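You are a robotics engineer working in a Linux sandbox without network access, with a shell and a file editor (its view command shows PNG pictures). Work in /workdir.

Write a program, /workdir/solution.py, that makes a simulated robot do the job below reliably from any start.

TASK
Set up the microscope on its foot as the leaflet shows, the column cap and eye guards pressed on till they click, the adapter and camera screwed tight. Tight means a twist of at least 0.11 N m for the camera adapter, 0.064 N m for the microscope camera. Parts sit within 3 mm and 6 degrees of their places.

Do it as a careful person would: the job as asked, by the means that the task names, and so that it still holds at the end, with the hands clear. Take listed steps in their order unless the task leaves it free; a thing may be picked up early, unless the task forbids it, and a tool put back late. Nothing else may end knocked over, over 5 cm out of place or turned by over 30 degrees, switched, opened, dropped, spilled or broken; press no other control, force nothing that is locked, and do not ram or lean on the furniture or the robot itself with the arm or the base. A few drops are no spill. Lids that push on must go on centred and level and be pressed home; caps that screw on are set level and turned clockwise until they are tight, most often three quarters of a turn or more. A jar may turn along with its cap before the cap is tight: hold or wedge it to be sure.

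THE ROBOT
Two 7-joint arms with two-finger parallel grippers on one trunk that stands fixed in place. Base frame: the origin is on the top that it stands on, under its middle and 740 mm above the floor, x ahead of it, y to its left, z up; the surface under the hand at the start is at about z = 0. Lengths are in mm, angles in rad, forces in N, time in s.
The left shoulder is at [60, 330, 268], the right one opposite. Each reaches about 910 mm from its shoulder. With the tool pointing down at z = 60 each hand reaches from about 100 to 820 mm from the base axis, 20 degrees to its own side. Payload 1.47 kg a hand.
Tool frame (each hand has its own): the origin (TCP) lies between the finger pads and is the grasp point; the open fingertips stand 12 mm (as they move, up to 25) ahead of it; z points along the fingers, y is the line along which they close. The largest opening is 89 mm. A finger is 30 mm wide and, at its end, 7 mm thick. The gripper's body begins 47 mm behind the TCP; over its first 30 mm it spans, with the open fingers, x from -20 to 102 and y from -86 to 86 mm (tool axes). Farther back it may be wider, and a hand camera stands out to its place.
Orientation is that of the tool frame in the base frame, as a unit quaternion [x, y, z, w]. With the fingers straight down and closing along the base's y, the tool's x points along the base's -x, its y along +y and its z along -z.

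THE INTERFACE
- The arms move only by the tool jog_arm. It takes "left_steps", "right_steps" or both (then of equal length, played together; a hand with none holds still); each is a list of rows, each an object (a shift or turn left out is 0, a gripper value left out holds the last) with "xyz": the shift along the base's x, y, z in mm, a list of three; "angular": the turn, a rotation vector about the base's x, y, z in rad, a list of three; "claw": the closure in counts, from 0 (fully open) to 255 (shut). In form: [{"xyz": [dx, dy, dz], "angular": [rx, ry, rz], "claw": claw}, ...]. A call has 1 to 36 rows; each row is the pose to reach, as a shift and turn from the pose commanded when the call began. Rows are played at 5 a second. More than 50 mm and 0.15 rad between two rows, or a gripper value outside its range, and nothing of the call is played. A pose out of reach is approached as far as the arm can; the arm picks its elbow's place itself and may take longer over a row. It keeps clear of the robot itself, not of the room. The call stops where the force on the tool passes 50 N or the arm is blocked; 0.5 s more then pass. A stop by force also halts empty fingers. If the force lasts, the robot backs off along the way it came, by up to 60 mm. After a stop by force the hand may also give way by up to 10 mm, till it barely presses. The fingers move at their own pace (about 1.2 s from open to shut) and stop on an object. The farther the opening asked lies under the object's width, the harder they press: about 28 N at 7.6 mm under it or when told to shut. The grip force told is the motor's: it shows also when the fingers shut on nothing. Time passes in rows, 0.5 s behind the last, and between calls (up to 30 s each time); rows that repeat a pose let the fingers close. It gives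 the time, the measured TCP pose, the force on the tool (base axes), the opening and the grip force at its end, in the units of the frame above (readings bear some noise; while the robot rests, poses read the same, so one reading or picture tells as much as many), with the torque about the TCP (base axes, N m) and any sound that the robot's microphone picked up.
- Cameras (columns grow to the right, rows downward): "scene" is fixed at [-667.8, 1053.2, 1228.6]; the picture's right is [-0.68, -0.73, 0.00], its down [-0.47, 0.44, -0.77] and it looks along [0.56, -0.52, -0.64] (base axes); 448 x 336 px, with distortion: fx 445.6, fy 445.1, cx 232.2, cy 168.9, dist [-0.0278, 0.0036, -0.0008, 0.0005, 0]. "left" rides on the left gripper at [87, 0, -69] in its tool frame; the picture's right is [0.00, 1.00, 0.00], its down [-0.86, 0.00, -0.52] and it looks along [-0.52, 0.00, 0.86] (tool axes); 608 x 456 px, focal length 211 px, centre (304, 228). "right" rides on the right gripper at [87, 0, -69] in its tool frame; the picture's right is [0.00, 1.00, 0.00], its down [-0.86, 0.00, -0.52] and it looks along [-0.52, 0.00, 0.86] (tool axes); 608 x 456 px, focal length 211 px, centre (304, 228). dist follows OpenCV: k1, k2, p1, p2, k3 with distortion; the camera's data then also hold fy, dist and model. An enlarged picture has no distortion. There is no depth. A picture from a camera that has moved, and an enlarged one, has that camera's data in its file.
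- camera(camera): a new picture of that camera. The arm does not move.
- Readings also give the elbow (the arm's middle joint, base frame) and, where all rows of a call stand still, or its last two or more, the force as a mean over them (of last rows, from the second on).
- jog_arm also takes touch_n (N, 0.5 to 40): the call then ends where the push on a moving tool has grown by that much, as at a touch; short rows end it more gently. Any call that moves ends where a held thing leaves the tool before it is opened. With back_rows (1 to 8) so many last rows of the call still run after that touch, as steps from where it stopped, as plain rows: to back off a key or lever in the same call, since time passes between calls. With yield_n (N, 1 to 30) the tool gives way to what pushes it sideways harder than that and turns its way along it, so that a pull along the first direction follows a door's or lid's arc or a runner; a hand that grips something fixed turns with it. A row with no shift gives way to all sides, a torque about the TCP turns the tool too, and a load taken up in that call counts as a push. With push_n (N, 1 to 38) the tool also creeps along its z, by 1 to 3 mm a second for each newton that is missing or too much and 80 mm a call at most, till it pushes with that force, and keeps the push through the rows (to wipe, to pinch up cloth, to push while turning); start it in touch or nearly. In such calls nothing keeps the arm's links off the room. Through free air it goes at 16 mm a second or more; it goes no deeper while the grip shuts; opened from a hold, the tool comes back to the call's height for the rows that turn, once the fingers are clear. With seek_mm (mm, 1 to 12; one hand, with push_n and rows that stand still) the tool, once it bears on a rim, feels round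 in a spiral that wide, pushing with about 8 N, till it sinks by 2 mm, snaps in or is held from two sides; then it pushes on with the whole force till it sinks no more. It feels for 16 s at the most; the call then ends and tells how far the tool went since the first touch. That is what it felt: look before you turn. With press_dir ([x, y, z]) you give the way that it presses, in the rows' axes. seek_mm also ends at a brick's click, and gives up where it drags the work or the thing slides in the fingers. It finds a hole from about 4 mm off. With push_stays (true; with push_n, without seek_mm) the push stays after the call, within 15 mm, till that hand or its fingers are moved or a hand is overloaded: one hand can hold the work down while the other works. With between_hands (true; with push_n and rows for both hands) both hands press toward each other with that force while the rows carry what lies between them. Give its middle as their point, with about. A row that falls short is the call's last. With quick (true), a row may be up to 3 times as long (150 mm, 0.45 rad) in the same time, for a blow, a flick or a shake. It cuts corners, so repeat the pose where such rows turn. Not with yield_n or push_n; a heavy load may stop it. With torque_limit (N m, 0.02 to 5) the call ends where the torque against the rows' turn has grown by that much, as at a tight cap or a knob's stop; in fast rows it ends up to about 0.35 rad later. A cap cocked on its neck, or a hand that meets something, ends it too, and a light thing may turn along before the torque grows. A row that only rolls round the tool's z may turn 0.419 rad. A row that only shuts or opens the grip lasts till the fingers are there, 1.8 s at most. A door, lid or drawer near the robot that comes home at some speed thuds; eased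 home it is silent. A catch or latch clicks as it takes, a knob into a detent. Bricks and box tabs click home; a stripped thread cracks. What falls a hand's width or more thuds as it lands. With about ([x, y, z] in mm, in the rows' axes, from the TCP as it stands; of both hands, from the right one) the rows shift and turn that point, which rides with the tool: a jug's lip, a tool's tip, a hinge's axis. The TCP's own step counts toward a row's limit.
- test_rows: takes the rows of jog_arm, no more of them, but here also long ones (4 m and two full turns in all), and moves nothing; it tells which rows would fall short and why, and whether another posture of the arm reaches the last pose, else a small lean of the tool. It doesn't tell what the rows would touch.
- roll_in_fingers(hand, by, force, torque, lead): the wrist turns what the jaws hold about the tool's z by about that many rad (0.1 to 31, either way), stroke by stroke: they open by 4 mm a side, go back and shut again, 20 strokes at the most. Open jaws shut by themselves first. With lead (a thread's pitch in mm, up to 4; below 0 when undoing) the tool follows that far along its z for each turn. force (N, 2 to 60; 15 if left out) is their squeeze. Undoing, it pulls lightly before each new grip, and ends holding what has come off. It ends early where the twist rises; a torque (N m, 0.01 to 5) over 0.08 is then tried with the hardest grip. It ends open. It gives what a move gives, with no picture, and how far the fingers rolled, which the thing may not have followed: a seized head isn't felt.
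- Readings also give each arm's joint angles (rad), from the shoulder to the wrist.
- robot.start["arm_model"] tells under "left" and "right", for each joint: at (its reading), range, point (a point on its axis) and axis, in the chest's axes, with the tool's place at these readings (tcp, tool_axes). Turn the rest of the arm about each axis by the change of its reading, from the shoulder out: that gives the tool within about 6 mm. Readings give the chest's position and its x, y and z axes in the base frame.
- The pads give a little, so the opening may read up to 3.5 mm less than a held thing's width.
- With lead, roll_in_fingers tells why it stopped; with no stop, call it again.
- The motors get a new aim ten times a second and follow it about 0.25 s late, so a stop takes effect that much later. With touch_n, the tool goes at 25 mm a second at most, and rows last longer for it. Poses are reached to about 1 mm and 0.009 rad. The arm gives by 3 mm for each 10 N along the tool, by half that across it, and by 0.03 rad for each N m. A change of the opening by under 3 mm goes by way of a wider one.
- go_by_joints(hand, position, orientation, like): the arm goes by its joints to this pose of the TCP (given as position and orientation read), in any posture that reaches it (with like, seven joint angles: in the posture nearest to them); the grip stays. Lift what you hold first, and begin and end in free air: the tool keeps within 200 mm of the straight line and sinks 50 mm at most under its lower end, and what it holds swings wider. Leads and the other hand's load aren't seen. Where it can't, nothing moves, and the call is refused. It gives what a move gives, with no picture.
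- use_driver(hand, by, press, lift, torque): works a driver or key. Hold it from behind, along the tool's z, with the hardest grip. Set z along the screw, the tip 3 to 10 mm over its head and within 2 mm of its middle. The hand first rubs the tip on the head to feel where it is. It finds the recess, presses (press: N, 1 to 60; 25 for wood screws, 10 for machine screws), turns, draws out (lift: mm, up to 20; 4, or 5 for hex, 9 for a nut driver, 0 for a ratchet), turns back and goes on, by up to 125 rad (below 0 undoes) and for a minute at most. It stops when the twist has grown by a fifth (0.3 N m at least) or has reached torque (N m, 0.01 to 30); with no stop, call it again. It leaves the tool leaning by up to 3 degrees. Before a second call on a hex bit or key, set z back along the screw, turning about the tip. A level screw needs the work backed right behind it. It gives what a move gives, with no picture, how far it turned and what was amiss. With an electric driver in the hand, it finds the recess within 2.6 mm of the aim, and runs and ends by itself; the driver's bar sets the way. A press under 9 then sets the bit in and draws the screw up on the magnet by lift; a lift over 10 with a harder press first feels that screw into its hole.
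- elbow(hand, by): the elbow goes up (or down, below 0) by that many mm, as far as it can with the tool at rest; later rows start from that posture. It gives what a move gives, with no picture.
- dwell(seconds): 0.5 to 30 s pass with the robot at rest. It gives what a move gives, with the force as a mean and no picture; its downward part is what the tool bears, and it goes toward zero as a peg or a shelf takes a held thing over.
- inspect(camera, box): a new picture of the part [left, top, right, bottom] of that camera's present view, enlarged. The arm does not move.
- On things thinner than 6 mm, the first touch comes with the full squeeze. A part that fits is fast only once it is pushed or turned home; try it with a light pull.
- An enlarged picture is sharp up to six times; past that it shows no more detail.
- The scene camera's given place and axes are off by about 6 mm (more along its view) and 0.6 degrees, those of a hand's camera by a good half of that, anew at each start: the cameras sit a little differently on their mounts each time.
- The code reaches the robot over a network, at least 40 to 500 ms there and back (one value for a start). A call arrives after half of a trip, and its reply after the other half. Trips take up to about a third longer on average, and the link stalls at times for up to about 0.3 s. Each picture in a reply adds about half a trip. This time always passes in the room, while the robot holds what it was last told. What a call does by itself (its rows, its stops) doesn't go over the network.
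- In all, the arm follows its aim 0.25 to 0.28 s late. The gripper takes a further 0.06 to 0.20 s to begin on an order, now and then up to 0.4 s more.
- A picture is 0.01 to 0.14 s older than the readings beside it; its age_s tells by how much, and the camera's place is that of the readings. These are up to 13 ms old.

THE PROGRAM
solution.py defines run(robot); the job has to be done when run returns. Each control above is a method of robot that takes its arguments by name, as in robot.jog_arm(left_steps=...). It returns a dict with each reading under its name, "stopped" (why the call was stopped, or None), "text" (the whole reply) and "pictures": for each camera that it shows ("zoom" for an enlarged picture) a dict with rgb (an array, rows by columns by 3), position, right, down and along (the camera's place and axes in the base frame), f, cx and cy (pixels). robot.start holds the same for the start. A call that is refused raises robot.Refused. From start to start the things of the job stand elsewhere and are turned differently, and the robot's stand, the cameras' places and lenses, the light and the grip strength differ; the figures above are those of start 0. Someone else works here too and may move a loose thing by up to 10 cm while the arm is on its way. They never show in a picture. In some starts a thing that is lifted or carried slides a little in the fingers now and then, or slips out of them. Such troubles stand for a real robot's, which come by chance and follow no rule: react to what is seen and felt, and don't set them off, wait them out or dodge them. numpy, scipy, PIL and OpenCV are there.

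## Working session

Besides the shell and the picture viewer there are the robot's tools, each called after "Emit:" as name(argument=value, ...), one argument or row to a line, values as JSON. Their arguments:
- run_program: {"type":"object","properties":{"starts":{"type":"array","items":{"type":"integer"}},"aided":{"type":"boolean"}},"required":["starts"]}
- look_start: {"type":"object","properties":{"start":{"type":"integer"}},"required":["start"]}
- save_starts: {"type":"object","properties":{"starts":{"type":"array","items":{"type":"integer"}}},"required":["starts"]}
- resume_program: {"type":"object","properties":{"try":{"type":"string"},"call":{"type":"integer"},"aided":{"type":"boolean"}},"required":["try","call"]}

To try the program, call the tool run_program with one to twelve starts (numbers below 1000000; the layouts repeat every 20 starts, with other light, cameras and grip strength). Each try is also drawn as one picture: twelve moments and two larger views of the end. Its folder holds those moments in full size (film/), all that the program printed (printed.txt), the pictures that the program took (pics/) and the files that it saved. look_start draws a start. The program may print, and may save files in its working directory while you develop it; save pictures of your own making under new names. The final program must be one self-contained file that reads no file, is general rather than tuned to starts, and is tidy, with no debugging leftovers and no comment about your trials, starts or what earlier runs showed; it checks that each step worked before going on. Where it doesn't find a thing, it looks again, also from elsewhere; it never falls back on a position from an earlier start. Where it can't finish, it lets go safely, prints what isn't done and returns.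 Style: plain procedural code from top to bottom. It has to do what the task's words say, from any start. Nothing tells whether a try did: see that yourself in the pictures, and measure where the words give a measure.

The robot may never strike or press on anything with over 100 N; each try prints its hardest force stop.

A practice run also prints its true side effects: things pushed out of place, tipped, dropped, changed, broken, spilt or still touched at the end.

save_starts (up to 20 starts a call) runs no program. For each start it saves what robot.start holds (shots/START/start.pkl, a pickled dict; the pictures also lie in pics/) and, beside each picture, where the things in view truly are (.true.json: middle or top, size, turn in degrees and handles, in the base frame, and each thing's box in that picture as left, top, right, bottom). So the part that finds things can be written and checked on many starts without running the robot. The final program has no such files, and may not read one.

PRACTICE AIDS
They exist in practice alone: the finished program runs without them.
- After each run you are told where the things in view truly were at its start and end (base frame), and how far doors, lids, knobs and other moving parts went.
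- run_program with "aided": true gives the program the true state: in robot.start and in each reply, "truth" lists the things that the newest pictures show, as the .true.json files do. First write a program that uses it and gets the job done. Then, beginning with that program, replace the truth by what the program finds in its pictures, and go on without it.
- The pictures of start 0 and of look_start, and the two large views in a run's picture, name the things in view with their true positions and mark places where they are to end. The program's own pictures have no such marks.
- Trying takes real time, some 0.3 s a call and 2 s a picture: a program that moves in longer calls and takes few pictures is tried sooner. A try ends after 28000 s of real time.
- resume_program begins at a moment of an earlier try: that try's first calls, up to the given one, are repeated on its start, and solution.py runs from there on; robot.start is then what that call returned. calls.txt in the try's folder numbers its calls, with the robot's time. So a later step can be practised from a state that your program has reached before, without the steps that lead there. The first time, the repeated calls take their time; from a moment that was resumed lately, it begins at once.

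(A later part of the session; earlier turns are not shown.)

```bash
cd /workdir; cat src/30_vision.py
```

```text
# ------------------------------------------------------------------ pictures

HANDS = ('left', 'right')
SEEN = 0.55         # the share of a part's outline that has to be found in a picture
MOUNT = frame(87, 0, -69, yaw=90, roll=-31.16)
mounts = {}         # each hand camera's pose in its tool frame
table_tints = {}    # the table's tint in each hand camera
templates = {}      # colour samples of the parts, by kind, rest and direction of view

# Brightness, blueness and greenness, as logarithms relative to the table.
COLOURS = {'table': ((-0.25, 0.35), (-0.06, 0.05), (-0.04, 0.04)),
           'light': ((-0.2, 2), (0.09, 0.35), (-0.12, 0.02)),
           'grey': ((-0.75, 2), (-0.07, 0.35), (-0.12, 0.04)),
           'dull': ((-0.85, -0.15), (-0.07, 0.14), (-0.07, 0.04)),
           'black': ((-9, -0.52), (-0.4, 0.4), (-0.15, 0.15)),
           'blue': ((-9, 2), (0.38, 9), (-9, 0.04)),
           'green': ((-9, 0.2), (0.12, 9), (0.04, 9)),
           'yellow': ((-0.9, 2), (-9, -0.25), (0.06, 9))}
# The colour that each shade shows on top and on the side.
LOOKS = {'white': ('light', 'grey'), 'metal': ('light', 'grey'), 'steel': ('light', 'dull'), 'lens': ('blue', 'black')}
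SLABS = np.array([[np.cos(k * np.pi / 8), np.sin(k * np.pi / 8), 0] for k in range(8)] + [[0, 0, 1]])


def finger_tip(gap):
    """How far the fingertips stand ahead of the TCP."""
    return np.sqrt(54.7 ** 2 - (gap / 2 - 9.4) ** 2) - 30


@functools.cache
def arm_bases():
    """The arms' pedestals and the post between them."""
    pedestals = [disc('white', d, 0, z, at=frame(*shoulder(hand)[:2])) for hand in HANDS for d, z in ((126, 10), (95, 330))]
    return pedestals + [disc('black', 100, 0, 110, at=frame(-10)), rod('black', 60, (0, 0, 100), (-165, 0, 730))]


@functools.cache
def gripper_shape(gap):
    tip = finger_tip(gap)
    shape = [block('black', 48, 106, 8, -80, -42), block('black', 70, 106, 20, -260, -80),
             block('black', 26, 34, 1, -125, -80, at=frame(-47)), block('black', 38, 34, 1, -125, -62, at=frame(91))]
    for side in BOTH:
        shape += [block('black', 31, 9, 1, tip - 42, tip, at=frame(y=side * (gap / 2 + 4.5))),
                  block('black', 22, 15, 1, tip - 50, tip - 10, at=frame(y=side * (gap / 2 + 9))),
                  block('black', 24, 26, 1, 0, 52, at=frame(0, side * (gap / 2 + 4), tip - 44, roll=-side * 141))]
    return shape


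def view_of(hand, picture, position, gap):
    """A hand camera's picture with the tool's pose at that moment."""
    axes = np.column_stack([picture['right'], picture['down'], picture['along']])
    tool = frame(*position)
    tool[:3, :3] = Rotation.from_matrix(axes).as_matrix() @ MOUNT[:3, :3].T
    return {'hand': hand, 'tool': tool, 'gripper': gripper_shape(round(gap)), 'f': picture['f'],
            'centre': np.array([picture['cx'], picture['cy']]) - 0.5,
            'image': cv2.GaussianBlur(picture['rgb'].astype(np.float32), (0, 0), 0.7)}


def camera_pose(view):
    return view['tool'] @ mounts[view['hand']]


def project(view, points):
    """Pixels and depths of points in the base frame."""
    x, y, depth = np.moveaxis(carry(inv(camera_pose(view)), points), -1, 0)
    depth = np.maximum(depth, 1)
    return np.stack([x * view['f'] / depth + view['centre'][0], y * view['f'] / depth + view['centre'][1]], -1), depth


def rays(view, stride=1):
    """For each pixel, the point 1 mm ahead of the camera that it shows."""
    rows, columns = view['image'].shape[:2]
    pixels = np.stack(np.meshgrid(np.arange(0, columns, stride), np.arange(0, rows, stride)), -1)
    return carry(camera_pose(view), np.insert((pixels - view['centre']) / view['f'], 2, 1, -1))


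def span(start, along, w, d, r, z0, z1):
    """Where rays enter and leave a prism, as shares of their length; start and along are taken across the slabs."""
    half = np.append(np.abs(SLABS[:8, :2]) @ [w / 2 - r, d / 2 - r] + r, (z1 - z0) / 2)
    centre, reach = (SLABS[:, 2] * (z0 + z1) / 2 - start)[:, None] / along, half[:, None] / np.abs(along)
    return (centre - reach).max(0), (centre + reach).min(0)


def strikes(shape, eye, points, grow=0.):
    """For each block and each ray from the eye to a point, at what share of the ray they meet."""
    shares, sights = [], (points - eye).reshape(-1, 3).T
    for solid in shape:
        start, along = SLABS @ carry(solid['into'], eye), SLABS @ solid['into'][:3, :3] @ sights + 1e-9
        w, d, r, z0, z1 = solid['size']
        near, far = span(start, along, w + 2 * grow, d + 2 * grow, r, z0 - grow, z1 + grow)
        if solid['hole']:
            hw, hd, hr, _ = solid['hole']
            enters, leaves = span(start, along, hw - 2 * grow, hd - 2 * grow, hr - max(grow, 0), z0 - 9, z1 + 9)
            near = np.where(enters <= near, np.maximum(near, leaves), near)
        shares.append(np.where((near < far) & (near > 0), near, np.inf).reshape(points.shape[:-1]))
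    return np.array(shares)


def tints(view):
    red, green, blue = np.moveaxis(np.log(view['image'] + 4), 2, 0)
    return np.stack([red, blue - red, green - (red + blue) / 2], -1)


def learn_table_tint(hand, views):
    """Takes the commonest tint on the plane just before the robot as the table's."""
    samples = []
    for view in views:
        eye, ahead = camera_pose(view)[:3, 3], rays(view, 4)[:65]
        x = eye[0] + (ahead[..., 0] - eye[0]) * eye[2] / (eye[2] - ahead[..., 2])
        samples.append(tints(view)[::4, ::4][:65][(x > 50) & (x < 450)])
    samples = np.concatenate(samples)
    counts, edges = np.histogram(samples[:, 1], np.arange(-1, 1, 0.04))
    table_tints[hand] = np.median(samples[np.abs(samples[:, 1] - edges[counts.argmax()] - 0.02) < 0.05], 0)


def colours(view, *names):
    """How well each pixel fits one of these colours, from 0 to 1; 'open' is where the robot hides nothing."""
    if 'colours' not in view:
        tint = tints(view) - table_tints[view['hand']].astype(np.float32)
        plain = tint[::4, ::4][(np.abs(tint[::4, ::4]) < [0.5, 0.04, 0.03]).all(-1)]
        if len(plain) > 500:
            tint -= np.percentile(plain, [60, 50, 50], 0).diagonal()
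        fits = {'open': 1}
        for name, ranges in COLOURS.items():
            fits[name] = np.prod([np.clip(np.minimum(plane - low, high - plane) / soft + 0.5, 0, 1) for plane, (low, high), soft
                                  in zip(cv2.split(tint), ranges, (0.2, 0.04, 0.03))], 0)
        fits['grey'] *= 1 - 0.8 * fits['table']
        fits['dull'] *= 1 - 0.8 * fits['table']
        ahead, camera = rays(view, 4), camera_pose(view)
        shares = np.vstack([strikes(view['gripper'], mounts[view['hand']][:3, 3], carry(inv(view['tool']), ahead), 2),
                            strikes(arm_bases(), camera[:3, 3], ahead)])
        unhidden = cv2.resize(np.float32(np.isinf(shares).all(0)), tint.shape[1::-1])
        view['colours'] = {name: np.uint8(255 * unhidden * fit) for name, fit in fits.items()}
    return np.max([view['colours'][name] for name in names], 0) / np.float32(255)


def sample(plane, pixels, outside=0.):
    """A picture's values at pixels, which are given as rows by columns by 2."""
    pixels = pixels.astype(np.float32)
    return np.concatenate([cv2.remap(plane, pixels[k:k + 30000], None, cv2.INTER_LINEAR, borderValue=outside)
                           for k in range(0, len(pixels), 30000)])


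def pick(planes, which, pixels):
    """The values nearest to pixels in a stack of pictures that have a blank rim of one pixel."""
    u, v = np.clip(pixels[..., 0] + 1.5, 0, 609).astype(int), np.clip(pixels[..., 1] + 1.5, 0, 457).astype(int)
    return planes.ravel()[(which * 458 + v) * 610 + u]


# ------------------------------------------------------------------ finding parts by their colours

@functools.cache
def corners(kind):
    return np.concatenate([solid['hull'] for solid in SHAPES[kind]])


@functools.cache
def middle(kind):
    return (corners(kind).min(0) + corners(kind).max(0)) / 2


@functools.cache
def radius(kind):
    return norm(corners(kind) - middle(kind)).max()


@functools.cache
def mass_centre(kind):
    sizes = np.array([solid['size'] for solid in SHAPES[kind]])
    return np.average([solid['hull'].mean(0) for solid in SHAPES[kind]], 0, sizes[:, 0] * sizes[:, 1] * (sizes[:, 4] - sizes[:, 3]))


@functools.cache
def rests(kind):
    """The poses in which a part can stand or lie on a level surface, upright first."""
    points = corners(kind) - mass_centre(kind)
    faces = ConvexHull(points).equations
    rocked = frame(roll=6) @ turned(np.eye(4), 120)
    poses = [np.eye(4)]
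    for *down, offset in faces[np.argsort(-faces[:, 3])]:
        pose = np.eye(4)
        pose[:3, :3] = Rotation.align_vectors([[0, 0, -1]], [down])[0].as_matrix()
        stable = (points @ (rocked @ pose)[:, 2, :3].T).min(0).max() < offset + 0.05
        new = all((turned(pose, SYMMETRY[kind])[:, 2] @ other[2]).max() < 0.975 for other in poses)
        if stable and new and not (kind in REVERSIBLE and pose[2, 2] < -0.5):
            poses.append(pose)
    return [shifted(pose, [0, 0, -carry(pose, corners(kind))[:, 2].min()]) for pose in poses]


def own_colours(kind):
    return {name for solid in SHAPES[kind] for name in LOOKS.get(solid['shade'], [solid['shade']])}


def template(kind, rest, bearing, slope):
    """Points on and just round a resting part as seen from one direction, with the colour due at each."""
    key = kind, rest.round(2).tobytes(), bearing, slope
    if key not in templates:
        shape, size = SHAPES[kind], radius(kind) + 6
        towards = inv(rest) @ frame(*carry(rest, middle(kind)), yaw=bearing, pitch=slope)
        eye = carry(towards, [0, 0, 350])
        chance = np.random.default_rng(0)
        ends = carry(towards, chance.uniform(-size, size, (1500, 3)) * [1, 1, 0])
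        shares = strikes(shape, eye, ends)
        grown = strikes(shape, eye, ends, 2.5 + size / 12).min(0)
        around_it = np.isfinite(grown) & np.isinf(strikes(shape, eye, ends, 1.5).min(0))
        hit = np.isfinite(shares.min(0))
        points = eye + (ends - eye) * np.where(hit, shares.min(0), np.minimum(grown, 2))[:, None]
        on_top = distance_to(shape, points + rest[2, :3]) - distance_to(shape, points) > 0.6
        looks = np.array([LOOKS.get(solid['shade'], (solid['shade'],) * 2) for solid in shape])
        due = np.array([[list(COLOURS).index(name) for name in look] for look in looks])[shares.argmin(0), 1 - on_top]
        weights = hit / np.sqrt(np.bincount(due[hit], minlength=len(COLOURS))[due] + 5)
        weights = 0.65 * weights / weights.sum() + 0.35 * around_it / around_it.sum()
        order = np.argsort(due * hit, kind='stable')
        picks = order[np.searchsorted(np.cumsum(weights[order]), (np.arange(128) * 0.618 + 0.004) % 1)]
        templates[key] = carry(rest, points[picks]), (due * hit)[picks]
    return templates[key]


def likeness_in(view, kind, rest, places, samples):
    """The summed colour fit and the number of visible samples, for a resting part at each place (x, y, yaw)."""
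    if view.get('sought') != kind:
        planes = [colours(view, name) for name in (*COLOURS, 'open')]
        planes[0] = np.maximum(planes[0], 0.75 * (planes[-1] - colours(view, *own_colours(kind))))
        view.update(sought=kind, planes=np.array([np.pad(np.uint8(255 * plane), 1) for plane in planes]))
    planes = view['planes']
    sight = camera_pose(view)[:3, 3] - np.insert(places[:, :2], 2, carry(rest, middle(kind))[2], 1)
    bearings = np.round((np.degrees(np.arctan2(sight[:, 1], sight[:, 0])) - places[:, 2]) / 20).astype(int) % 18
    slopes = np.round(np.degrees(np.arccos(unit(sight)[:, 2])) / 15).astype(int)
    bins, which = np.unique(slopes * 18 + bearings * (slopes > 0), return_inverse=True)
    found = [template(kind, rest, 20 * (k % 18), 15 * (k // 18)) for k in bins]
    points, due = (np.array([entry[k][:samples] for entry in found]).take(which, 0) for k in (0, 1))
    flat = (points[..., 0] + 1j * points[..., 1]) * np.exp(1j * np.radians(places[:, 2:]))
    pixels, _ = project(view, np.stack([flat.real + places[:, :1], flat.imag + places[:, 1:2], points[..., 2]], -1))
    return pick(planes, due, pixels).mean(1) / 255, pick(planes, len(COLOURS), pixels).mean(1) / 255


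def sharpness(view, points):
    """The pixels of points, and a view's weight for them: high when they are near, 0 when out of the picture."""
    pixels, depth = project(view, points)
    inside = (np.abs(pixels[..., 0] - 304) < 340) & (np.abs(pixels[..., 1] - 228) < 260)
    return pixels, inside * (depth < 700) * np.minimum(view['f'] / depth, 1) ** 2


def likeness(views, kind, rest, places, samples=128):
    """How well the colours fit a part that rests at each of these places (x, y, yaw), from 0 to 1."""
    total, weight = np.full(len(places), 0.005), np.full(len(places), 0.02)
    for view in views:
        _, share = sharpness(view, np.insert(places[:, :2], 2, carry(rest, middle(kind))[2], 1))
        seen = share > 0
        if seen.any():
            fit, visible = likeness_in(view, kind, rest, places[seen], samples)
            total[seen] += share[seen] * fit * visible
            weight[seen] += share[seen] * visible ** 2
    return total / weight


def colour_fit(views, kind, pose):
    """How well the colours fit a part in one pose."""
    place = carry(pose, middle(kind)) * [1, 1, 0]
    return likeness(views, kind, shifted(pose, -place), place[None])[0]


def coverage(views, names, points):
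    """How far points show one of these colours, as a mean over the views that see them."""
    total, weight = 0, 0.02
    for view in views:
        pixels, share = sharpness(view, points)
        total = total + share * sample(colours(view, *names), pixels)
        weight = weight + share * sample(colours(view, 'open'), pixels)
    return total / weight


def spot(views, kind, rest, region, known=()):
    """The likeliest poses of a resting part in a region (x0, x1, y0, y1) and beside known things, as (likeness, pose)."""
    size = radius(kind)
    pace = 1.5 + size / 14
    rest = shifted(rest, -carry(rest, middle(kind)) * [1, 1, 0])
    cells = np.stack(np.meshgrid(np.arange(*region[:2], pace), np.arange(*region[2:], pace)), -1)
    centres = np.insert(cells, 2, carry(rest, middle(kind))[2], -1)
    own = coverage(views, own_colours(kind), centres)
    bare = cv2.blur(coverage(views, ['table'], centres * [1, 1, 0]), (int(2.6 * size / pace) | 1,) * 2)
    on_foot = carry(rest, corners(kind))[:, 2].min() > 15
    centres = centres[(cv2.blur(own, (9, 9)) > 0.4) & (on_foot | (bare > 0.08))]
    for thing in known:
        centres = centres[distance_to(SHAPES[thing['kind']], carry(inv(thing['pose']), centres + [0, 0, 5])) > 4]
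    yaws = np.arange(0, 360 / SYMMETRY[kind] if rest[2, 2] > 0.99 else 360, 15)
    places = np.column_stack([np.repeat(centres[:, :2], len(yaws), 0), np.tile(yaws, len(centres))])
    for samples, keep in ((10, 5000), (40, 600), (128, 600)):
        scores = [likeness(views, kind, rest, part, samples) for part in np.array_split(places, len(places) * samples // 60000 + 1)]
        places = places[np.argsort(-np.concatenate(scores))[:keep]]
    steps = np.array(list(itertools.product((0, -1, 1), repeat=3))) * [pace, pace, 12 * (len(yaws) > 1)]
    spots = []
    while len(places) and len(spots) < 8:
        best = places[0]
        places = places[norm(places[:, :2] - best[:2]) > 0.6 * size]
        for share in (0.6, 0.4, 0.2):
            scores = likeness(views, kind, rest, best + share * steps)
            best = best + share * steps[scores.argmax()]
        spots.append((scores.max(), frame(best[0], best[1], 0, best[2]) @ rest))
    return sorted(spots, key=lambda entry: -entry[0])


# ------------------------------------------------------------------ measuring parts by their edges

def visible_edges(view, kind, pose, others):
    """Points and tangents, in the part's frame, of the outlines and creases that a view should show."""
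    shape = SHAPES[kind]
    eye = carry(inv(pose), camera_pose(view)[:3, 3])
    points, tangents, owners, rims = [], [], [], []
    for k, solid in enumerate(shape):
        one, other = solid['facets']
        front = [((eye - solid['points']) * facet).sum(1) > 0 for facet in (one, other)]
        keep = (front[0] != front[1]) | front[0] & ((one * other).sum(1) < 0.85)
        points.append(solid['points'][keep])
        tangents.append(solid['tangents'][keep])
        owners.append(np.where(solid['in hole'][keep], -1, k))
        rims.append((front[0] != front[1])[keep])
    points, tangents, owners, rims = map(np.concatenate, (points, tangents, owners, rims))
    hidden = ((strikes(shape, eye, points, -0.2) < 0.999) & (np.arange(len(shape))[:, None] != owners)).any(0)
    blockers = [(SHAPES[name], place, -0.3) for name, place in others] + [(view['gripper'], view['tool'], 0.5)]
    for blocker, place, grow in blockers:
        into = inv(place) @ pose
        hidden |= (strikes(blocker, carry(into, eye), carry(into, points), grow) < 0.999).any(0)
    hidden |= (np.abs(project(view, carry(pose, points))[0] - [304, 228]) > [298, 222]).any(1)
    return points[~hidden], tangents[~hidden], rims[~hidden]


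def edges_in_picture(view, pose, points, tangents):
    """Pixels, depths and normals of a part's edge points."""
    pixels, depth = project(view, carry(pose, points))
    return pixels, depth, unit(project(view, carry(pose, points + 0.1 * tangents))[0] - pixels)[:, ::-1] * [-1, 1]


def nearest_edges(view, pixels, normals, reach):
    """How far along its normal the picture's edge lies from each pixel, and how distinct it is."""
    steps = np.arange(-int(reach) - 3, int(reach) + 4)
    tangents = normals[:, ::-1] * [-1, 1]
    profile = sum(sample(view['image'], (pixels + side * tangents)[:, None] + normals[:, None] * steps[:, None])
                  for side in (-1.5, 0, 1.5)) / 3
    slope = norm(profile[:, 2:] - profile[:, :-2])
    contrast = (slope / (profile[:, 1:-1].mean(2) + 40))[:, 1:-1]
    peaks = (slope[:, 1:-1] >= slope[:, :-2]) & (slope[:, 1:-1] > slope[:, 2:]) & (contrast > 0.035)
    merit = peaks * np.sqrt(contrast) * np.exp(-1.2 * (steps[2:-2] / reach) ** 2)
    row, k = np.arange(len(pixels)), merit.argmax(1)
    before, at, after = slope[row, k], slope[row, k + 1], slope[row, k + 2]
    offsets = steps[2:-2][k] + np.clip((before - after) / np.minimum(2 * (before - 2 * at + after), -1e-6), -1, 1)
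    return offsets, (merit[row, k] > 0) * np.minimum(contrast[row, k] / 0.25, 1)


def fit_edges(views, kind, pose, axes, spread, reach, others=(), calibrate=False):
    """Moves a part's pose till its edges lie on those in the views; gives it and the share of outline found.

    spread is how far the part may be off along and about the given axes, in mm and degrees.
    With calibrate, the places of the cameras on their mounts are fitted too.
    """
    mount_spread = np.array([3, 3, 3, 0.5, 0.5, 0.5]) * (1 if calibrate else 1e-6)
    spread = np.concatenate([spread, mount_spread, mount_spread]) * np.tile(np.repeat([1, np.pi / 180], 3), 3)
    state, start = np.zeros(18), pose
    if calibrate:
        state[6:] = np.ravel([step_to(MOUNT, mounts[hand]) for hand in HANDS])
    views = [view for view in views if norm(project(view, carry(pose, middle(kind)))[0] - [304, 228]) < 700]
    for count, step_reach in enumerate(np.append(np.geomspace(reach, 0.8, 7), [0.7, 0.6])):
        normal, pull, found = np.diag(spread ** -2.), -state / spread ** 2, []
        if count % 3 == 0:
            edges = [visible_edges(view, kind, pose, others) for view in views]
        for view, (points, tangents, rims) in zip(views, edges):
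            if len(points) < 8:
                continue
            pixels, depth, normals = edges_in_picture(view, pose, points, tangents)
            points, camera = carry(pose, points), camera_pose(view)
            scale = view['f'] / np.median(depth)
            offsets, weights = nearest_edges(view, pixels, normals, max(step_reach * scale, 1.5))
            found.append(((weights > 0.2) * np.exp(-(offsets / (0.9 + 0.3 * scale)) ** 2))[rims])
            weights = 0.3 * weights / (1 + (offsets / max(0.4 * step_reach * scale, 0.6)) ** 2) / (0.3 + 0.15 * scale) ** 2
            local = carry(inv(camera), points)
            rate = np.column_stack([normals, -(normals * local[:, :2]).sum(1) / depth]) * view['f'] / depth[:, None]
            along_axes = rate @ camera[:3, :3].T @ axes[:3, :3]
            jacobian = np.zeros((len(points), 18))
            jacobian[:, :6] = np.hstack([along_axes, np.cross(carry(inv(axes), points) - state[:3], along_axes)])
            first = 6 + 6 * HANDS.index(view['hand'])
            jacobian[:, first:first + 6] = -np.hstack([rate, np.cross(local, rate)])
            normal += jacobian.T @ (jacobian * weights[:, None])
            pull += jacobian.T @ (weights * offsets)
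        state += spread * np.linalg.solve(normal * np.outer(spread, spread), pull * spread)
        pose = axes @ nudge(state[:6]) @ inv(axes) @ start
        if calibrate:
            mounts.update({hand: MOUNT @ nudge(state[6 + 6 * k:]) for k, hand in enumerate(HANDS)})
    found = np.concatenate(found + [np.zeros(3)])
    return pose, found.mean()


def fit_resting(views, kind, pose, reach, others=(), calibrate=False):
    """Fits a part that can only have slid or turned on the table."""
    axes = frame(*carry(pose, middle(kind)))
    return fit_edges(views, kind, pose, axes, [10, 10, 0.02, 0.01, 0.01, 10], reach, others, calibrate)


def edge_strengths(view):
    """For each of eight directions, how distinct an edge runs across it at each pixel."""
    if 'edges' not in view:
        image = view['image']
        down, right = np.gradient(image, axis=(0, 1)) / (image.mean(2, keepdims=True) + 40)
        across = np.array([norm(right * x + down * y) for x, y, _ in np.float32(SLABS[:8])])
        view['edges'] = np.clip((across - np.roll(across, 4, 0)) / 0.06, 0, 1)
    return view['edges']


def hunt_edges(view, kind, pose, axes, spread, others=()):
    """Like fit_edges, for a part that may be off by more than its edges lie apart: tries many poses first."""
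    points, tangents, rims = visible_edges(view, kind, pose, others)
    if len(points) < 8:
        return pose, 0.
    chance, weights = np.random.default_rng(0), 1. + 2 * rims
    picks = chance.choice(len(points), 150, p=weights / weights.sum())
    _, depth, normals = edges_in_picture(view, pose, points[picks], tangents[picks])
    directions = np.round(np.arctan2(normals[:, 1], normals[:, 0]) * 8 / np.pi).astype(int) % 8
    points = carry(inv(axes) @ pose, points[picks])
    limits = np.multiply(spread, np.repeat([1, np.pi / 180], 3))
    steps = chance.normal(size=(6000, 6)) * limits
    for slack in (1.2, 0.7, 0.4):
        size = int(slack * view['f'] / np.median(depth)) * 2 + 1
        planes = np.array([np.pad(cv2.blur(cv2.dilate(plane, np.ones((size, size))), (size, size)), 1)
                           for plane in edge_strengths(view)])
        scores = []
        for some in np.array_split(steps, 12):
            tried = points @ Rotation.from_rotvec(some[:, 3:]).as_matrix().swapaxes(1, 2) + some[:, None, :3]
            scores.append(pick(planes, directions, project(view, carry(axes, tried))[0]).mean(1))
        best = steps[np.argsort(0.004 * norm(steps / limits) ** 2 - np.concatenate(scores))[:100]]
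        jitter = np.minimum(limits / 3, slack * np.repeat([1, 1 / radius(kind)], 3))
        steps = np.vstack([best, best.repeat(30, 0) + chance.normal(size=(3000, 6)) * jitter])
    starts = [np.zeros(6)]
    for step in best:
        if len(starts) < 5 and norm((step - starts) / jitter).min() > 4:
            starts.append(step)
    fits = [fit_edges([view], kind, axes @ nudge(step) @ inv(axes) @ pose, axes, np.divide(spread, 2), 1.5, others)
            for step in starts]
    return fits[np.argmax([fit[1] - 0.004 * norm(step / limits) ** 2 for fit, step in zip(fits, starts)])]
```

```bash
cd /workdir; cat src/40_arms.py src/50_room.py
```

```text
# ------------------------------------------------------------------ arms

SIDE = {'left': 1, 'right': -1}
readings = {}       # the newest value of each reading


def measured(hand):
    T = np.eye(4)
    T[:3, :3] = Rotation.from_quat(readings[hand + '_orientation']).as_matrix()
    T[:3, 3] = readings[hand + '_position']
    return T


def other_hand(hand):
    return HANDS[1 - HANDS.index(hand)]


def shoulder(hand):
    return np.add(readings['arm_model'][hand]['point'][0], readings['chest position'])


def hanging(x, y, z, yaw):
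    """The tool pointing down, with its camera looking toward yaw."""
    return frame(x, y, z, yaw, 180)


def parking(hand):
    return hanging(240, SIDE[hand] * 620, 340, -SIDE[hand] * 90)


def parked(hand):
    return apart(measured(hand), parking(hand))[0] < 20


def posture(hand, T):
    """For a pose or a stack of poses: the joint angles with the elbow up (not a number if out of reach),
    and points along the underside of the forearm."""
    x, z = T[..., :3, 0], T[..., :3, 2]
    flange = T[..., :3, 3] - 247 * z - shoulder(hand)
    upper, lower, up = 293 + 52.5j, 342.5 - 77.5j, np.array([0, 0, 1.])
    forearm = unit(flange * [1, 1, 0])
    for _ in range(6):
        offset = unit(forearm - z * (forearm * z).sum(-1)[..., None])
        wrist = flange - 76 * offset
        outward = unit(wrist * [1, 1, 0])
        target = wrist[..., 2] + 1j * norm(wrist[..., :2])
        cosine = (abs(target) ** 2 - abs(upper) ** 2 - abs(lower) ** 2) / (2 * abs(upper * lower))
        elbow = np.arccos(np.clip(cosine, -1, 1)) + np.angle(upper / lower)
        lean = np.angle(target / (upper + lower * np.exp(1j * elbow)))
        forearm = outward * np.sin(lean + elbow)[..., None] + up * np.cos(lean + elbow)[..., None]
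    hinge, level = np.cross(offset, z), np.cross(up, outward)

    def angle(a, b, axis):
        return SIDE[hand] * np.arctan2((np.cross(a, b) * axis).sum(-1), (a * b).sum(-1))

    joints = [angle([1, 0, 0], outward, -up), lean, 0 * lean, elbow, angle(level, hinge, -forearm),
              np.arccos((forearm * z).sum(-1)), angle(offset, x, -z)]
    underside = [shoulder(hand) + wrist - back * forearm + aside * level - [0, 0, 55 - abs(aside) / 2]
                 for back in range(-30, 240, 30) for aside in (-50, -25, 0, 25, 50)]
    return np.where(abs(cosine)[..., None] < 1, np.stack(joints, -1), np.nan), np.stack(underside, -2)


def strain(hand, T):
    """How awkward a pose is for an arm: near 0 when easy, infinite when out of reach."""
    joints = posture(hand, T)[0]
    slack = np.minimum(joints - [-2.2, -1.9, -3, 0.55, -2.7, 0.1, -2.9], [2.2, 1.95, 3, 3.26, 2.7, 3, 2.9] - joints)
    return np.where((slack > 0).all(-1), (np.maximum(0, 1 - slack / 0.6) ** 2).sum(-1), np.inf)


def line(A, B, pace=40., turn=7.):
    """Poses from A (left out) to B, one a row, at most so many mm and degrees apart."""
    distance, angle = apart(A, B)
    count = int(max(distance / pace, angle / turn)) + 1
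    return [A @ nudge(step_to(A, B) * (k + 1) / count) for k in range(count)]


def arc(hand, A, B):
    """Poses from A to B round the shoulder, turning the way that the last joint allows."""
    centre = shoulder(hand)
    (ax, ay, az), (bx, by, bz) = A[:3, 3] - centre, B[:3, 3] - centre
    start, swing = np.arctan2(ay, ax), np.arctan2(by, bx) - np.arctan2(ay, ax)
    roll = np.nan_to_num(posture(hand, B)[0][6] - readings[hand + '_joint angles'][6])
    yaw = np.degrees(swing + SIDE[hand] * roll)
    rest = turn_of(inv(A) @ frame(yaw=-yaw) @ B)
    ra, rb = np.hypot(ax, ay), np.hypot(bx, by)
    length = norm([swing * max(ra, rb), rb - ra, bz - az])
    count = int(max(length / 40, (abs(yaw) + np.degrees(norm(rest))) / 7)) + 1
    poses = []
    for s in np.linspace(0, 1, count + 1)[1:]:
        T = frame(yaw=yaw * s) @ A @ nudge(np.append([0, 0, 0], rest * s))
        radius, bearing = ra + (rb - ra) * s, start + swing * s
        T[:3, 3] = centre + [radius * np.cos(bearing), radius * np.sin(bearing), az + (bz - az) * s]
        poses.append(T)
    return poses


def rows_for(hand, poses, gap=None):
    """Poses as rows; a turn of more than half a circle stays one."""
    start, turn, rows = measured(hand), np.zeros(3), []
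    claw = {} if gap is None else {'claw': int(np.clip(round(255 * (1 - gap / 89)), 0, 255))}
    for T in poses:
        short = turn_of(T @ inv(start))
        turn = min(short, short - 2 * np.pi * unit(short), key=lambda option: norm(option - turn))
        rows.append({'xyz': (T - start)[:3, 3].tolist(), 'angular': turn.tolist(), **claw})
    return {hand + '_steps': rows}


def play(robot, hand, poses, gap=None, **options):
    """Plays poses as rows, with the fingers gap apart. True if the hand got to the last one without a stop."""
    while poses:
        poses = line(measured(hand), poses[0], 48, 8.4)[:-1] + poses
        chunk, poses = poses[:20], poses[20:]
        readings.update(robot.jog_arm(**rows_for(hand, chunk, gap), **options))
        distance, angle = apart(chunk[-1], measured(hand))
        if readings['stopped'] or distance > 8 or angle > 3:
            return False
    return True


def settle(robot, hand, goal, within=0.8):
    """Corrects a hand's pose till it reads within so many mm of a nearby goal."""
    for _ in range(3):
        distance, angle = apart(measured(hand), goal)
        if distance < within and angle < within:
            break
        play(robot, hand, line(measured(hand), goal))

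# ------------------------------------------------------------------ what is where

COUNTS = {'lamp': 2, 'eyepiece': 2, 'guard': 2}
STAND = 12          # the height of the block on which the board comes
GRID = np.stack(np.meshgrid(np.arange(-250, 900, 10.), np.arange(-1000, 1000, 10.), indexing='ij'), -1)
things = []         # each part found, with its kind and pose; a fitted one also has the part that it is on
built = []          # the foot and the parts fitted so far, in their order
room = {}           # the table's extent, and the heights of whatever else stands on it


def find_table(views):
    """Measures how far the bare table reaches; the wall rises at its far edge."""
    xs, ys = np.arange(-200, 900, 5), np.arange(-1000, 1000, 5)
    bare = coverage(views, ['table'], np.stack(np.meshgrid(xs, ys, [0]), -1)[:, :, 0]) > 0.6
    bare = cv2.morphologyEx(np.uint8(bare), cv2.MORPH_OPEN, np.ones((5, 5)))
    xs, ys = xs[bare.sum(0) > 25], ys[bare.sum(1) > 15]
    room['table'] = np.array([xs.min(), xs.max(), ys.min(), ys.max()])


def centre_of(thing):
    return carry(thing['pose'], middle(thing['kind']))


def skin(shape, every=7):
    """Sparse points along the edges of a shape."""
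    return np.concatenate([solid['points'][::every] for solid in shape])


def overlaps(thing, other):
    shape = SHAPES[thing['kind']]
    points = carry(thing['pose'], np.vstack([skin(shape)] + [solid['hull'].mean(0) for solid in shape]))
    return distance_to(SHAPES[other['kind']], carry(inv(other['pose']), points)).min() < -4


def loose(kind=None):
    return [thing for thing in things if 'on' not in thing and kind in (None, thing['kind'])]


def all_but(*some):
    return [thing for thing in things if all(thing is not one for one in some)]


def wanted(kind):
    return COUNTS.get(kind, 1) - sum(thing['kind'] == kind for thing in things)


def take_stock(views, least, yaws):
    """Adds the missing parts of whose outline the views show so much; where two claim one spot, the better fit wins."""
    claims = []
    for kind in filter(wanted, SHAPES):
        for score, pose in spot(views, kind, frame(z=STAND * (kind == 'board')), room['table'], things):
            if score > 0.55:
                fits = [fit_resting(views, kind, pose @ frame(yaw=yaw), 4) for yaw in yaws]
                pose, support = max(fits, key=lambda fit: fit[1])
                claims.append((score + support, support, {'kind': kind, 'pose': pose}))
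    for merit, support, thing in sorted(claims, key=lambda claim: -claim[0]):
        if support > least and wanted(thing['kind']) and not any(overlaps(thing, other) for other in things):
            things.append(thing)


def map_clutter(views):
    """Heights of all that is not a known part: space where no view sees the table behind it."""
    levels = np.arange(10, 300, 14.)
    free, foreign = np.zeros((2, len(levels), *GRID.shape[:2]), np.uint8)
    for view in views:
        table, eye, ahead = colours(view, 'table'), camera_pose(view)[:3, 3], rays(view, 4)
        x, y, _ = np.moveaxis(eye + (ahead - eye) * eye[2] / np.maximum(eye[2] - ahead[..., 2:], 1e-3), 2, 0)
        over_table = cv2.resize(np.float32((x > room['table'][0]) & (y > room['table'][2])), table.shape[::-1])
        strange = (colours(view, 'open') - table) * over_table
        for thing in things:
            for solid in SHAPES[thing['kind']]:
                pixels, depth = project(view, carry(thing['pose'], solid['hull']))
                if depth.min() > 20:
                    cv2.fillConvexPoly(strange, cv2.convexHull(np.int32(pixels)), 0)
        table, strange = cv2.erode(table, np.ones((3, 3))), cv2.erode(strange, np.ones((5, 5)))
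        for k, level in enumerate(levels):
            pixels, _ = project(view, np.insert(GRID, 2, level, -1))
            free[k] += sample(table, pixels) > 0.5
            foreign[k] += sample(strange, pixels) > 0.7
    solid = np.logical_and.accumulate(free == 0) & (foreign >= 2)
    room['clutter'] = (solid * (levels + 7)[:, None, None]).max(0)


def cell_of(points):
    cells = np.clip(np.round((points[..., :2] - GRID[0, 0]) / 10), 0, np.array(GRID.shape[:2]) - 1).astype(int)
    return cells[..., 0], cells[..., 1]


def skyline(obstacles):
    """Heights of the given things and the arms' bases, widened by a margin."""
    heights = np.zeros(GRID.shape[:2], np.float32)
    hulls = [carry(thing['pose'], solid['hull']) for thing in obstacles for solid in SHAPES[thing['kind']]]
    for hull in sorted(hulls + [solid['hull'] for solid in arm_bases()], key=lambda hull: hull[:, 2].max()):
        cv2.fillConvexPoly(heights, cv2.convexHull(np.int32(np.column_stack(cell_of(hull)[::-1]))), hull[:, 2].max())
    return cv2.dilate(heights, np.ones((3, 3)))


@functools.cache
def robot_beside(hand):
    """What a hand has to keep clear of on the robot; the parked left arm's shoulder juts out toward the work."""
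    return arm_bases() + [disc('white', 200 if hand == 'left' else 310, 190, 560, at=frame(*shoulder(other_hand(hand))[:2]))]


def clearance(shape, pose, way, obstacles):
    """The least distance from a shape to the given things and the wall, while it shifts by way."""
    shifts = np.linspace(0, 1, 4)[:, None, None] * way
    points = (carry(pose, skin(shape)) + shifts).reshape(-1, 3)
    least = room['table'][1] - points[:, 0].max()
    for thing in obstacles:
        near = points[norm(points - centre_of(thing)) < radius(thing['kind']) + 25]
        if len(near):
            other = SHAPES[thing['kind']]
            least = min(least, distance_to(other, carry(inv(thing['pose']), near)).min(),
                        distance_to(shape, carry(inv(pose), carry(thing['pose'], skin(other)) - shifts)).min())
    return least


def clutter_cost(points):
    """Grows with how deep points lie in the clutter."""
    depth = room['clutter'][cell_of(points)] - points[..., 2]
    return float(np.sqrt(np.clip(depth, 0, 60).mean(-1)).max())
```

```bash
cd /workdir; cat src/60_plan.py
```

```text
# ------------------------------------------------------------------ choosing grips and ways

# Where a part can be gripped: the yaw of the line of closing, the width there, the point between
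# the pads, and the lowest level on the part that the fingers may reach down to.
GRIPS = {'clamp': [(90, 54, (0, 0, 8), 4.5), (0, 80, (0, 0, 8), 4.5)],
         'board': [(90, 30, (0, 0, 1.5), -0.7), (0, 52, (0, 0, 1.5), -0.7)],
         'lamp': [(90, 31.4, (2, 0, 17), 9), (0, 25.4, (0, 0, 15), 9)],
         'column': [(90, 26, (0, 0, 166), 145), (0, 36, (0, 0, 166), 145)],
         'sleeve': [(0, 46.8, (0, 0, 30), 25), (90, 36.8, (0, 0, 30), 25)],
         'bracket': [(90, 40.4, (0, 0, 56), 46.5), (0, 50.8, (0, 0, 56), 40)],
         'cap': [(0, 30, (0, 0, 8), 3)],
         'zoom': [(0, 54, (0, 0, 72), 58), (90, 56, (0, 0, 74), 62)],
         'head': [(0, 54, (0, 19, 34), 20)],
         'eyepiece': [(0, 30, (0, 0, 33), 23)],
         'guard': [(0, 35, (0, 0, 8), 3)],
         'adapter': [(0, 32, (0, 0, 21), 12)],
         'camera': [(0, 46, (0, 0, 27), 16)]}
HOVER = 12          # how far before its seat's mouth a held part is looked at
PAD = np.array([[x, 0, -z] for x in range(-12, 13, 4) for z in range(1, 22, 3)])      # points on a pad, from the fingertip
failures = []       # tool poses with which something went wrong, each with its hand or, in a part's frame, that kind


def fits_round(kind, gap, tool, way=0 * UP):
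    """True if the open gripper clears the part that it is to hold, also as it draws back by way."""
    gripper, shifts = gripper_shape(round(gap)), np.arange(0, norm(way) + 1, 10)[:, None, None] * unit(way)
    return (distance_to(SHAPES[kind], carry(tool, skin(gripper[4::3])) + shifts).min() > 1.5
            and distance_to(gripper, carry(inv(tool), skin(SHAPES[kind]) - shifts)).min() > 1.5)


def upright(thing):
    return thing['pose'][2, 2] > 0.8


def pinches(kind, pose, tilts):
    """The ways to pinch one of a part's blocks from above, however it lies; each has the tool's pose in the part's frame."""
    floor, grips = carry(pose, corners(kind))[:, 2].min(), []
    for solid in SHAPES[kind]:
        w, d, r, z0, z1 = solid['size']
        place, round_one = pose @ inv(solid['into']), r >= w / 2
        place = place @ frame(yaw=round_one * np.degrees(np.arctan2(place[2, 1], place[2, 0])))
        for k, facing in enumerate(turned(place, 8 if round_one else 4)):
            closing, width = facing[:3, 1], (d, w)[k % 2]
            if abs(closing[2]) > 0.4 or not 12 < width < 82 or z1 - z0 < 1.5:
                continue
            across = unit(np.cross(UP, closing))
            facing[:3, :3] = np.column_stack([across, closing, np.cross(across, closing)])
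            levels = np.linspace(z0 + 3, z1 - 3, 3) if z1 - z0 > 10 else [(z0 + z1) / 2]
            for level, tilt, aside, bite in itertools.product(levels, tilts, (0, 11, -11), (3, 12)):
                centred = shifted(facing, level * place[:3, 2]) @ frame(pitch=tilt) @ frame(aside)
                tips = carry(centred, [[16 * i, (width / 2 + 15) * j, 0] for i in BOTH for j in BOTH])
                bite = min(bite, (tips[:, 2].min() - floor - 0.3) / -centred[2, 2])
                tool = inv(pose) @ centred @ frame(z=bite - finger_tip(width))
                pad = carry(tool, PAD + [0, width / 2, finger_tip(width)])
                flat = np.abs(carry(solid['into'], pad)[:, 2] - (z0 + z1) / 2) < (z1 - z0) / 2 - solid['bevel']
                pad = pad[flat & (distance_to([solid], pad) < 1.2)]
                if len(pad) > 1 and all(fits_round(kind, width + spare, tool, 40 * pose[2, :3]) for spare in (6, 14)):
                    cost = norm(pad.mean(0) - mass_centre(kind) - tool[:3, 1] * width / 2) / 30 + 3 / np.sqrt(len(pad))
                    cost += sum(tried == kind and sum(apart(tool, other)) < 20 for tried, other in failures)
                    grips.append({'tool': tool, 'width': width, 'cost': cost + abs(tilt) / 40 + 6 / width})
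    return sorted(grips, key=lambda grip: grip['cost'])


def grips_of(thing, step=None):
    """The ways to hold a part for a step, or else to move it on the table; each has the tool's pose in the part's frame."""
    kind, grips = thing['kind'], []
    if not upright(thing):
        return [] if step else pinches(kind, thing['pose'], (0, 25, -25))
    steepest = (0 if 'click' in step or 'torque' in step else 30) if step else 45
    for rank, (yaw, width, point, lowest) in enumerate(GRIPS[kind]):
        floor = lowest if step or lowest > 30 else min(lowest, 1.5)
        for flip, tilt in itertools.product((90, 270)[:1 + SYMMETRY[kind] % 2], range(-steepest, steepest + 1, 15)):
            centred, options = frame(*point, yaw + flip, 180 + tilt), []
            for aside in (0, 4, -4, 8, -8):
                room_left = (carry(centred, [[aside + 16 * i, 0, 0] for i in BOTH])[:, 2].min() - floor) / -centred[2, 2]
                options += [(abs(aside) / 2 - bite, aside, bite) for bite in np.arange(min(room_left, 20), 0, -3)]
            for _, aside, bite in sorted(options):
                tool = centred @ frame(aside, 0, bite - finger_tip(width))
                if fits_round(kind, width + 6, tool):
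                    grips.append({'tool': tool, 'width': width, 'cost': rank * 0.2 + abs(tilt) / (12 if step else 25)})
                    break
    return sorted(grips, key=lambda grip: grip['cost'])


def best_stance(hand, tools, gap, back, obstacles, limit=np.inf):
    """Of a stack of poses that a hand comes in to from back (a shift): the least cost, and which pose has it."""
    if limit <= 0:
        return limit, None
    shape, heights, best = gripper_shape(round(gap)), skyline(obstacles), (limit, None)
    costs = np.maximum(strain(hand, tools), strain(hand, shifted(tools, back)))
    for failed_hand, failed in failures:
        near = (norm((tools - failed)[:, :3, 3]) < 35) * (failed_hand == hand)
        costs += near * (0.7 + 2.5 * (norm((tools - failed)[:, :3, 0]) < 0.5))
    for k in np.argsort(costs):
        if costs[k] >= best[0]:
            break
        points, forearm = carry(tools[k], skin(shape)), posture(hand, tools[k])[1]
        cost = costs[k] + clutter_cost(np.array([points, points + back / 2])) + clutter_cost(forearm)
        cost += max(0, (heights[cell_of(forearm)] - forearm[:, 2]).max() + 10) / 5
        if cost < best[0] and points[:, 2].min() > 0:
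            least = clearance(shape, tools[k], back, obstacles)
            from_robot = distance_to(robot_beside(hand), np.vstack([points, points + back, points + 2 * back, forearm])).min()
            cost += 3 * max(0, 1 - least / 8) ** 2 + max(0, 1 - from_robot / 25) ** 2 * 4
            if cost < best[0] and least > 0.2:
                best = cost, k
    return best


def way_out(thing):
    """The shift from a grip to where the fingers stand clear of the part."""
    return thing.get('way', UP * (45 if centre_of(thing)[2] > 80 else 75))


def plan_taking(thing, grip, hand, limit, obstacles):
    """The easiest way for a hand to take a part with a grip; where room is short, the fingers open less."""
    starts, best = turned(thing['pose'], SYMMETRY[thing['kind']] if upright(thing) else 1), {'cost': limit}
    for spare, extra in ((14, 0), (7, 1.5)):
        gap = min(89, grip['width'] + spare)
        base = grip['cost'] + extra + norm(centre_of(thing) - shoulder(hand)) / 5000 + 0.15 * parked(hand)
        cost, k = best_stance(hand, starts @ grip['tool'], gap, way_out(thing), obstacles, best['cost'] - base)
        if k is not None:
            best = dict(grip, cost=base + cost, thing=thing, hand=hand, start=starts[k], gap=gap)
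    return best


def plan_carry(thing, grips, ends, way_in, limit):
    """The easiest hand and grip to take a part and bring it to one of a stack of poses, from way_in away."""
    others, best = all_but(thing), {'cost': limit}
    for grip, hand in itertools.product(grips, HANDS):
        plan = plan_taking(thing, grip, hand, best['cost'], others)
        if 'hand' in plan:
            cost, k = best_stance(hand, ends @ grip['tool'], plan['gap'], way_in, others, best['cost'] - plan['cost'])
            if k is not None:
                best = dict(plan, cost=plan['cost'] + cost, end=ends[k], way_in=way_in)
    return best


def seat_of(step):
    return built[step['on']]['pose'] @ step['seat']


def plan_fitting(thing, step, limit):
    """The easiest way to bring a part straight to its seat."""
    short, kind = step.get('short', 0), thing['kind']
    goal = seat_of(step) @ frame(z=short)
    way_in = goal[:3, 2] * (step['depth'] + HOVER - short)
    plan = plan_carry(thing, grips_of(thing, step), turned(goal, SYMMETRY[kind]), way_in, limit)
    if 'hand' in plan:
        turn = inv(goal) @ plan['end']
        plan.update(start=plan['start'] @ inv(turn), tool=turn @ plan['tool'], end=goal)
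    return plan


def free_spots(thing):
    """A few places on the table with room round them, where both hands reach well."""
    x0, x1, y0, y1 = room['table']
    taken = (skyline(things) > 0) | (room['clutter'] > 0) | ((GRID < [x0, y0]) | (GRID > [x1, y1])).any(-1)
    space = 10 * cv2.distanceTransform(np.uint8(~taken), cv2.DIST_L2, 5) - radius(thing['kind'])
    costs = np.maximum(0, 90 - space) / 25 + np.maximum(0, 170 - norm(GRID - centre_of(built[0])[:2])) / 50
    costs += sum(np.maximum(0, np.abs(norm(GRID - shoulder(hand)[:2]) - 460) - 170) / 100 for hand in HANDS)
    costs += norm(GRID - centre_of(thing)[:2]) / 2000 + np.where(space < 15, np.inf, 0)
    spots = []
    while len(spots) < 4 and costs.min() < np.inf:
        spots.append(GRID.reshape(-1, 2)[costs.argmin()])
        costs[norm(GRID - spots[-1]) < 130] = np.inf
    return spots


def resting_at(thing, place):
    """Poses in which a part rests with its middle over a place on the table, the same way up as now."""
    kind = thing['kind']
    ways = np.vstack([turned(rest, SYMMETRY[kind]) for rest in rests(kind)[:1 if upright(thing) else None]])
    rest = ways[np.argmax(ways[:, 2, :3] @ thing['pose'][2, :3])]
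    return turned(frame(*place), 24) @ shifted(rest, -carry(rest, middle(kind)) * [1, 1, 0])


def plan_relay(thing, step, limit):
    """The easiest way to move a part to a free spot, from where it can be fitted if a step is given."""
    grips, best = grips_of(thing), {'cost': limit}
    for place in free_spots(thing):
        plan = plan_carry(thing, grips, resting_at(thing, place), 40 * UP, best['cost'] - 1.5)
        if 'hand' in plan:
            start, thing['pose'], way = thing['pose'], plan['end'], thing.pop('way', None)
            later = 0 if not step else plan_fitting(thing, step, best['cost'])['cost'] if upright(thing) else 6
            thing.update({'pose': start} if way is None else {'pose': start, 'way': way})
            if 1.5 + plan['cost'] + later < best['cost']:
                best = dict(plan, cost=1.5 + plan['cost'] + later, relay=True)
    return best


def offering(hand, tool):
    """Poses that lead a hand from hanging down, off to its own side, to just before a slanting pose; its last joint keeps still."""
    near = tool @ frame(z=-50)
    aside = shifted(near, [0, SIDE[hand] * 130, 0])
    tilt = Rotation.align_vectors([-tool[2, :3]], [UP])[0].as_rotvec()
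    poses = np.array([aside @ nudge(np.append([0, 0, 0], tilt * share)) for share in np.linspace(1, 0, 34)])
    rolls = np.nan_to_num(posture(hand, poses)[0][:, 6])
    return [T @ frame(yaw=SIDE[hand] * np.degrees(roll - rolls[-1])) for T, roll in zip(poses, rolls)] + line(aside, near)


def meeting(plan, second, limit):
    """Where, and turned how, a part can best be offered to the other hand's grip: the cost and the part's pose."""
    giver, kind, best = plan['hand'], plan['thing']['kind'], (limit, None)
    between = np.eye(4)
    between[:3, :3] = Rotation.align_vectors([[0, SIDE[giver], 0]], [(second['tool'] - plan['tool'])[:3, 2]])[0].as_matrix()
    for height, x, spin in itertools.product((250, 330, 410), (430, 350, 510), range(0, 360, 30)):
        pose, cost = frame(x, 0, height, pitch=spin) @ between @ frame(*-middle(kind)), height / 300 + abs(x - 430) / 200
        for hand, grip in ((giver, plan), (other_hand(giver), second)):
            tool = pose @ grip['tool']
            cost += 99 if tool[2, 2] > 0.1 else abs(tool[0, 2])
            if cost < best[0]:
                cost += best_stance(hand, shifted(tool, -60 * UP)[None], 89, SIDE[hand] * np.array([0, 180, 0]),
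                                    all_but(plan['thing']), best[0] - cost)[0]
                cost += strain(hand, np.array(offering(hand, tool))).max() + 1e-6
        best = min(best, (cost, pose), key=lambda option: option[0])
    return best


def plan_righting(thing, limit):
    """The easiest way to take a part that has fallen over and to pass it to the other hand, which can stand it upright."""
    kind, best = thing['kind'], {'cost': limit}
    seconds = pinches(kind, frame(yaw=-(SYMMETRY[kind] > 4) * np.degrees(np.arctan2(*thing['pose'][2, 1::-1]))), [0])
    for grip in grips_of(thing):
        if grip['cost'] + seconds[0]['cost'] + 1 > best['cost']:
            break
        plans = [plan_taking(thing, grip, hand, best['cost'] - seconds[0]['cost'] - 1, all_but(thing)) for hand in HANDS]
        plans = [plan for plan in plans if 'hand' in plan]
        for second in itertools.islice(keep_apart(grip, seconds), 3 * bool(plans)):
            for plan in plans:
                cost, pose = meeting(plan, second, best['cost'] - plan['cost'] - second['cost'])
                if pose is not None:
                    best = dict(plan, cost=plan['cost'] + second['cost'] + cost - 0.2, end=pose, second=second)
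    return best


def keep_apart(grip, others):
    """Those of other grips on a part that a second hand can come to, and open and shut in, without meeting the first."""
    def room_for(one, two, back, spare):
        points = skin(gripper_shape(round(two['width'] + spare)), 3) - back * UP
        return distance_to(gripper_shape(round(one['width'])), carry(inv(one['tool']) @ two['tool'], points)).min()

    tips = [carry(inv(grip['tool']) @ other['tool'], gripper_shape(round(other['width']))[k]['points'][::5])
            for other in others for k in (4, 7)]
    free = distance_to(gripper_shape(round(grip['width'])), np.array(tips)).reshape(len(others), -1).min(1) > 2
    for other in itertools.compress(others, free):
        if all(room_for(*pair, back, spare) > least for back, spare, least in ((0, 0, 2), (0, 14, 2), (25, 14, 4))
               for pair in ((grip, other), (other, grip))):
            yield other


def plan_clearing(thing, limit):
    """The easiest way to move aside a loose part that keeps the hand from this one."""
    best, grips = {'cost': limit}, grips_of(thing)
    for other in loose():
        if other is not thing and norm(centre_of(other) - centre_of(thing)) < 200:
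            taking = best['cost']
            for grip, hand in itertools.product(grips, HANDS):
                taking = plan_taking(thing, grip, hand, taking, all_but(thing, other))['cost']
            plan = plan_relay(other, None, best['cost'] - 2 * taking - 4)
            if 'hand' in plan:
                best = dict(plan, cost=plan['cost'] + 2 * taking + 4)
    return best


def plan_step(step):
    """The easiest next carry toward a step: to the seat, to the other hand, to a free spot, or of a part in the way."""
    best = {'cost': 18}
    for thing in loose(step['kind']):
        plan = plan_fitting(thing, step, best['cost']) if upright(thing) else plan_righting(thing, best['cost'])
        best = min(best, plan, key=lambda plan: plan['cost'])
    for thing in loose(step['kind']):
        if best['cost'] > (2 if upright(thing) else 9):
            best = min(best, plan_relay(thing, step, best['cost']), key=lambda plan: plan['cost'])
        if best['cost'] > (7 if upright(thing) else 12):
            best = min(best, plan_clearing(thing, best['cost']), key=lambda plan: plan['cost'])
    return best


def raised(hand, T, height):
    """A pose lifted to a height, and drawn toward the shoulder as far as the arm needs."""
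    T = shifted(T, [0, 0, max(0, height - T[2, 3])])
    inward = unit((shoulder(hand) - T[:3, 3]) * [1, 1, 0])
    for _ in range(8):
        if posture(hand, T)[0][3] > 0.75:
            break
        T = shifted(T, 20 * inward)
    return T


def route(hand, goal, load=None):
    """Poses that take a hand up, over all in the way and down to the goal; load is the part that it holds."""
    start = measured(hand)
    points = skin(gripper_shape(round(readings[hand + '_finger_gap'])))
    if load:
        points = np.vstack([points, carry(load['held'], skin(SHAPES[load['kind']]))])
    heights = skyline(all_but(load))
    lowest = max(start[2, 3], goal[2, 3])
    best = np.inf, None
    for height, (pull_a, pull_b) in itertools.product(np.arange(lowest, max(lowest + 1, 480), 35), ((0, 0), (1, 0), (0, 1))):
        cost = (height - lowest) / 300 + 0.3 * (pull_a + pull_b)
        if cost >= best[0]:
            continue
        up, over = raised(hand, start, height), raised(hand, goal, height)
        a, b = (shifted(T, [-pull * max(0, T[0, 3] - 350) / 2, 0, 0]) for T, pull in ((up, pull_a), (over, pull_b)))
        across = line(up, a) + arc(hand, a, b) + line(b, over)
        swept = np.hstack([[carry(T, points) for T in across], posture(hand, np.array(across))[1]])
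        overlap = heights[cell_of(swept)] + 20 - swept[..., 2]
        cost += max(0, overlap.max()) / 4 + max(0, swept[..., 0].max() - room['table'][1]) / 4
        cost += 2 * clutter_cost(swept - [0, 0, 20]) + 0.5 * np.mean([clutter_cost(one - [0, 0, 20]) for one in swept])
        if cost < best[0]:
            best = cost, line(start, up) + across + line(over, goal)
    return best[1]
```

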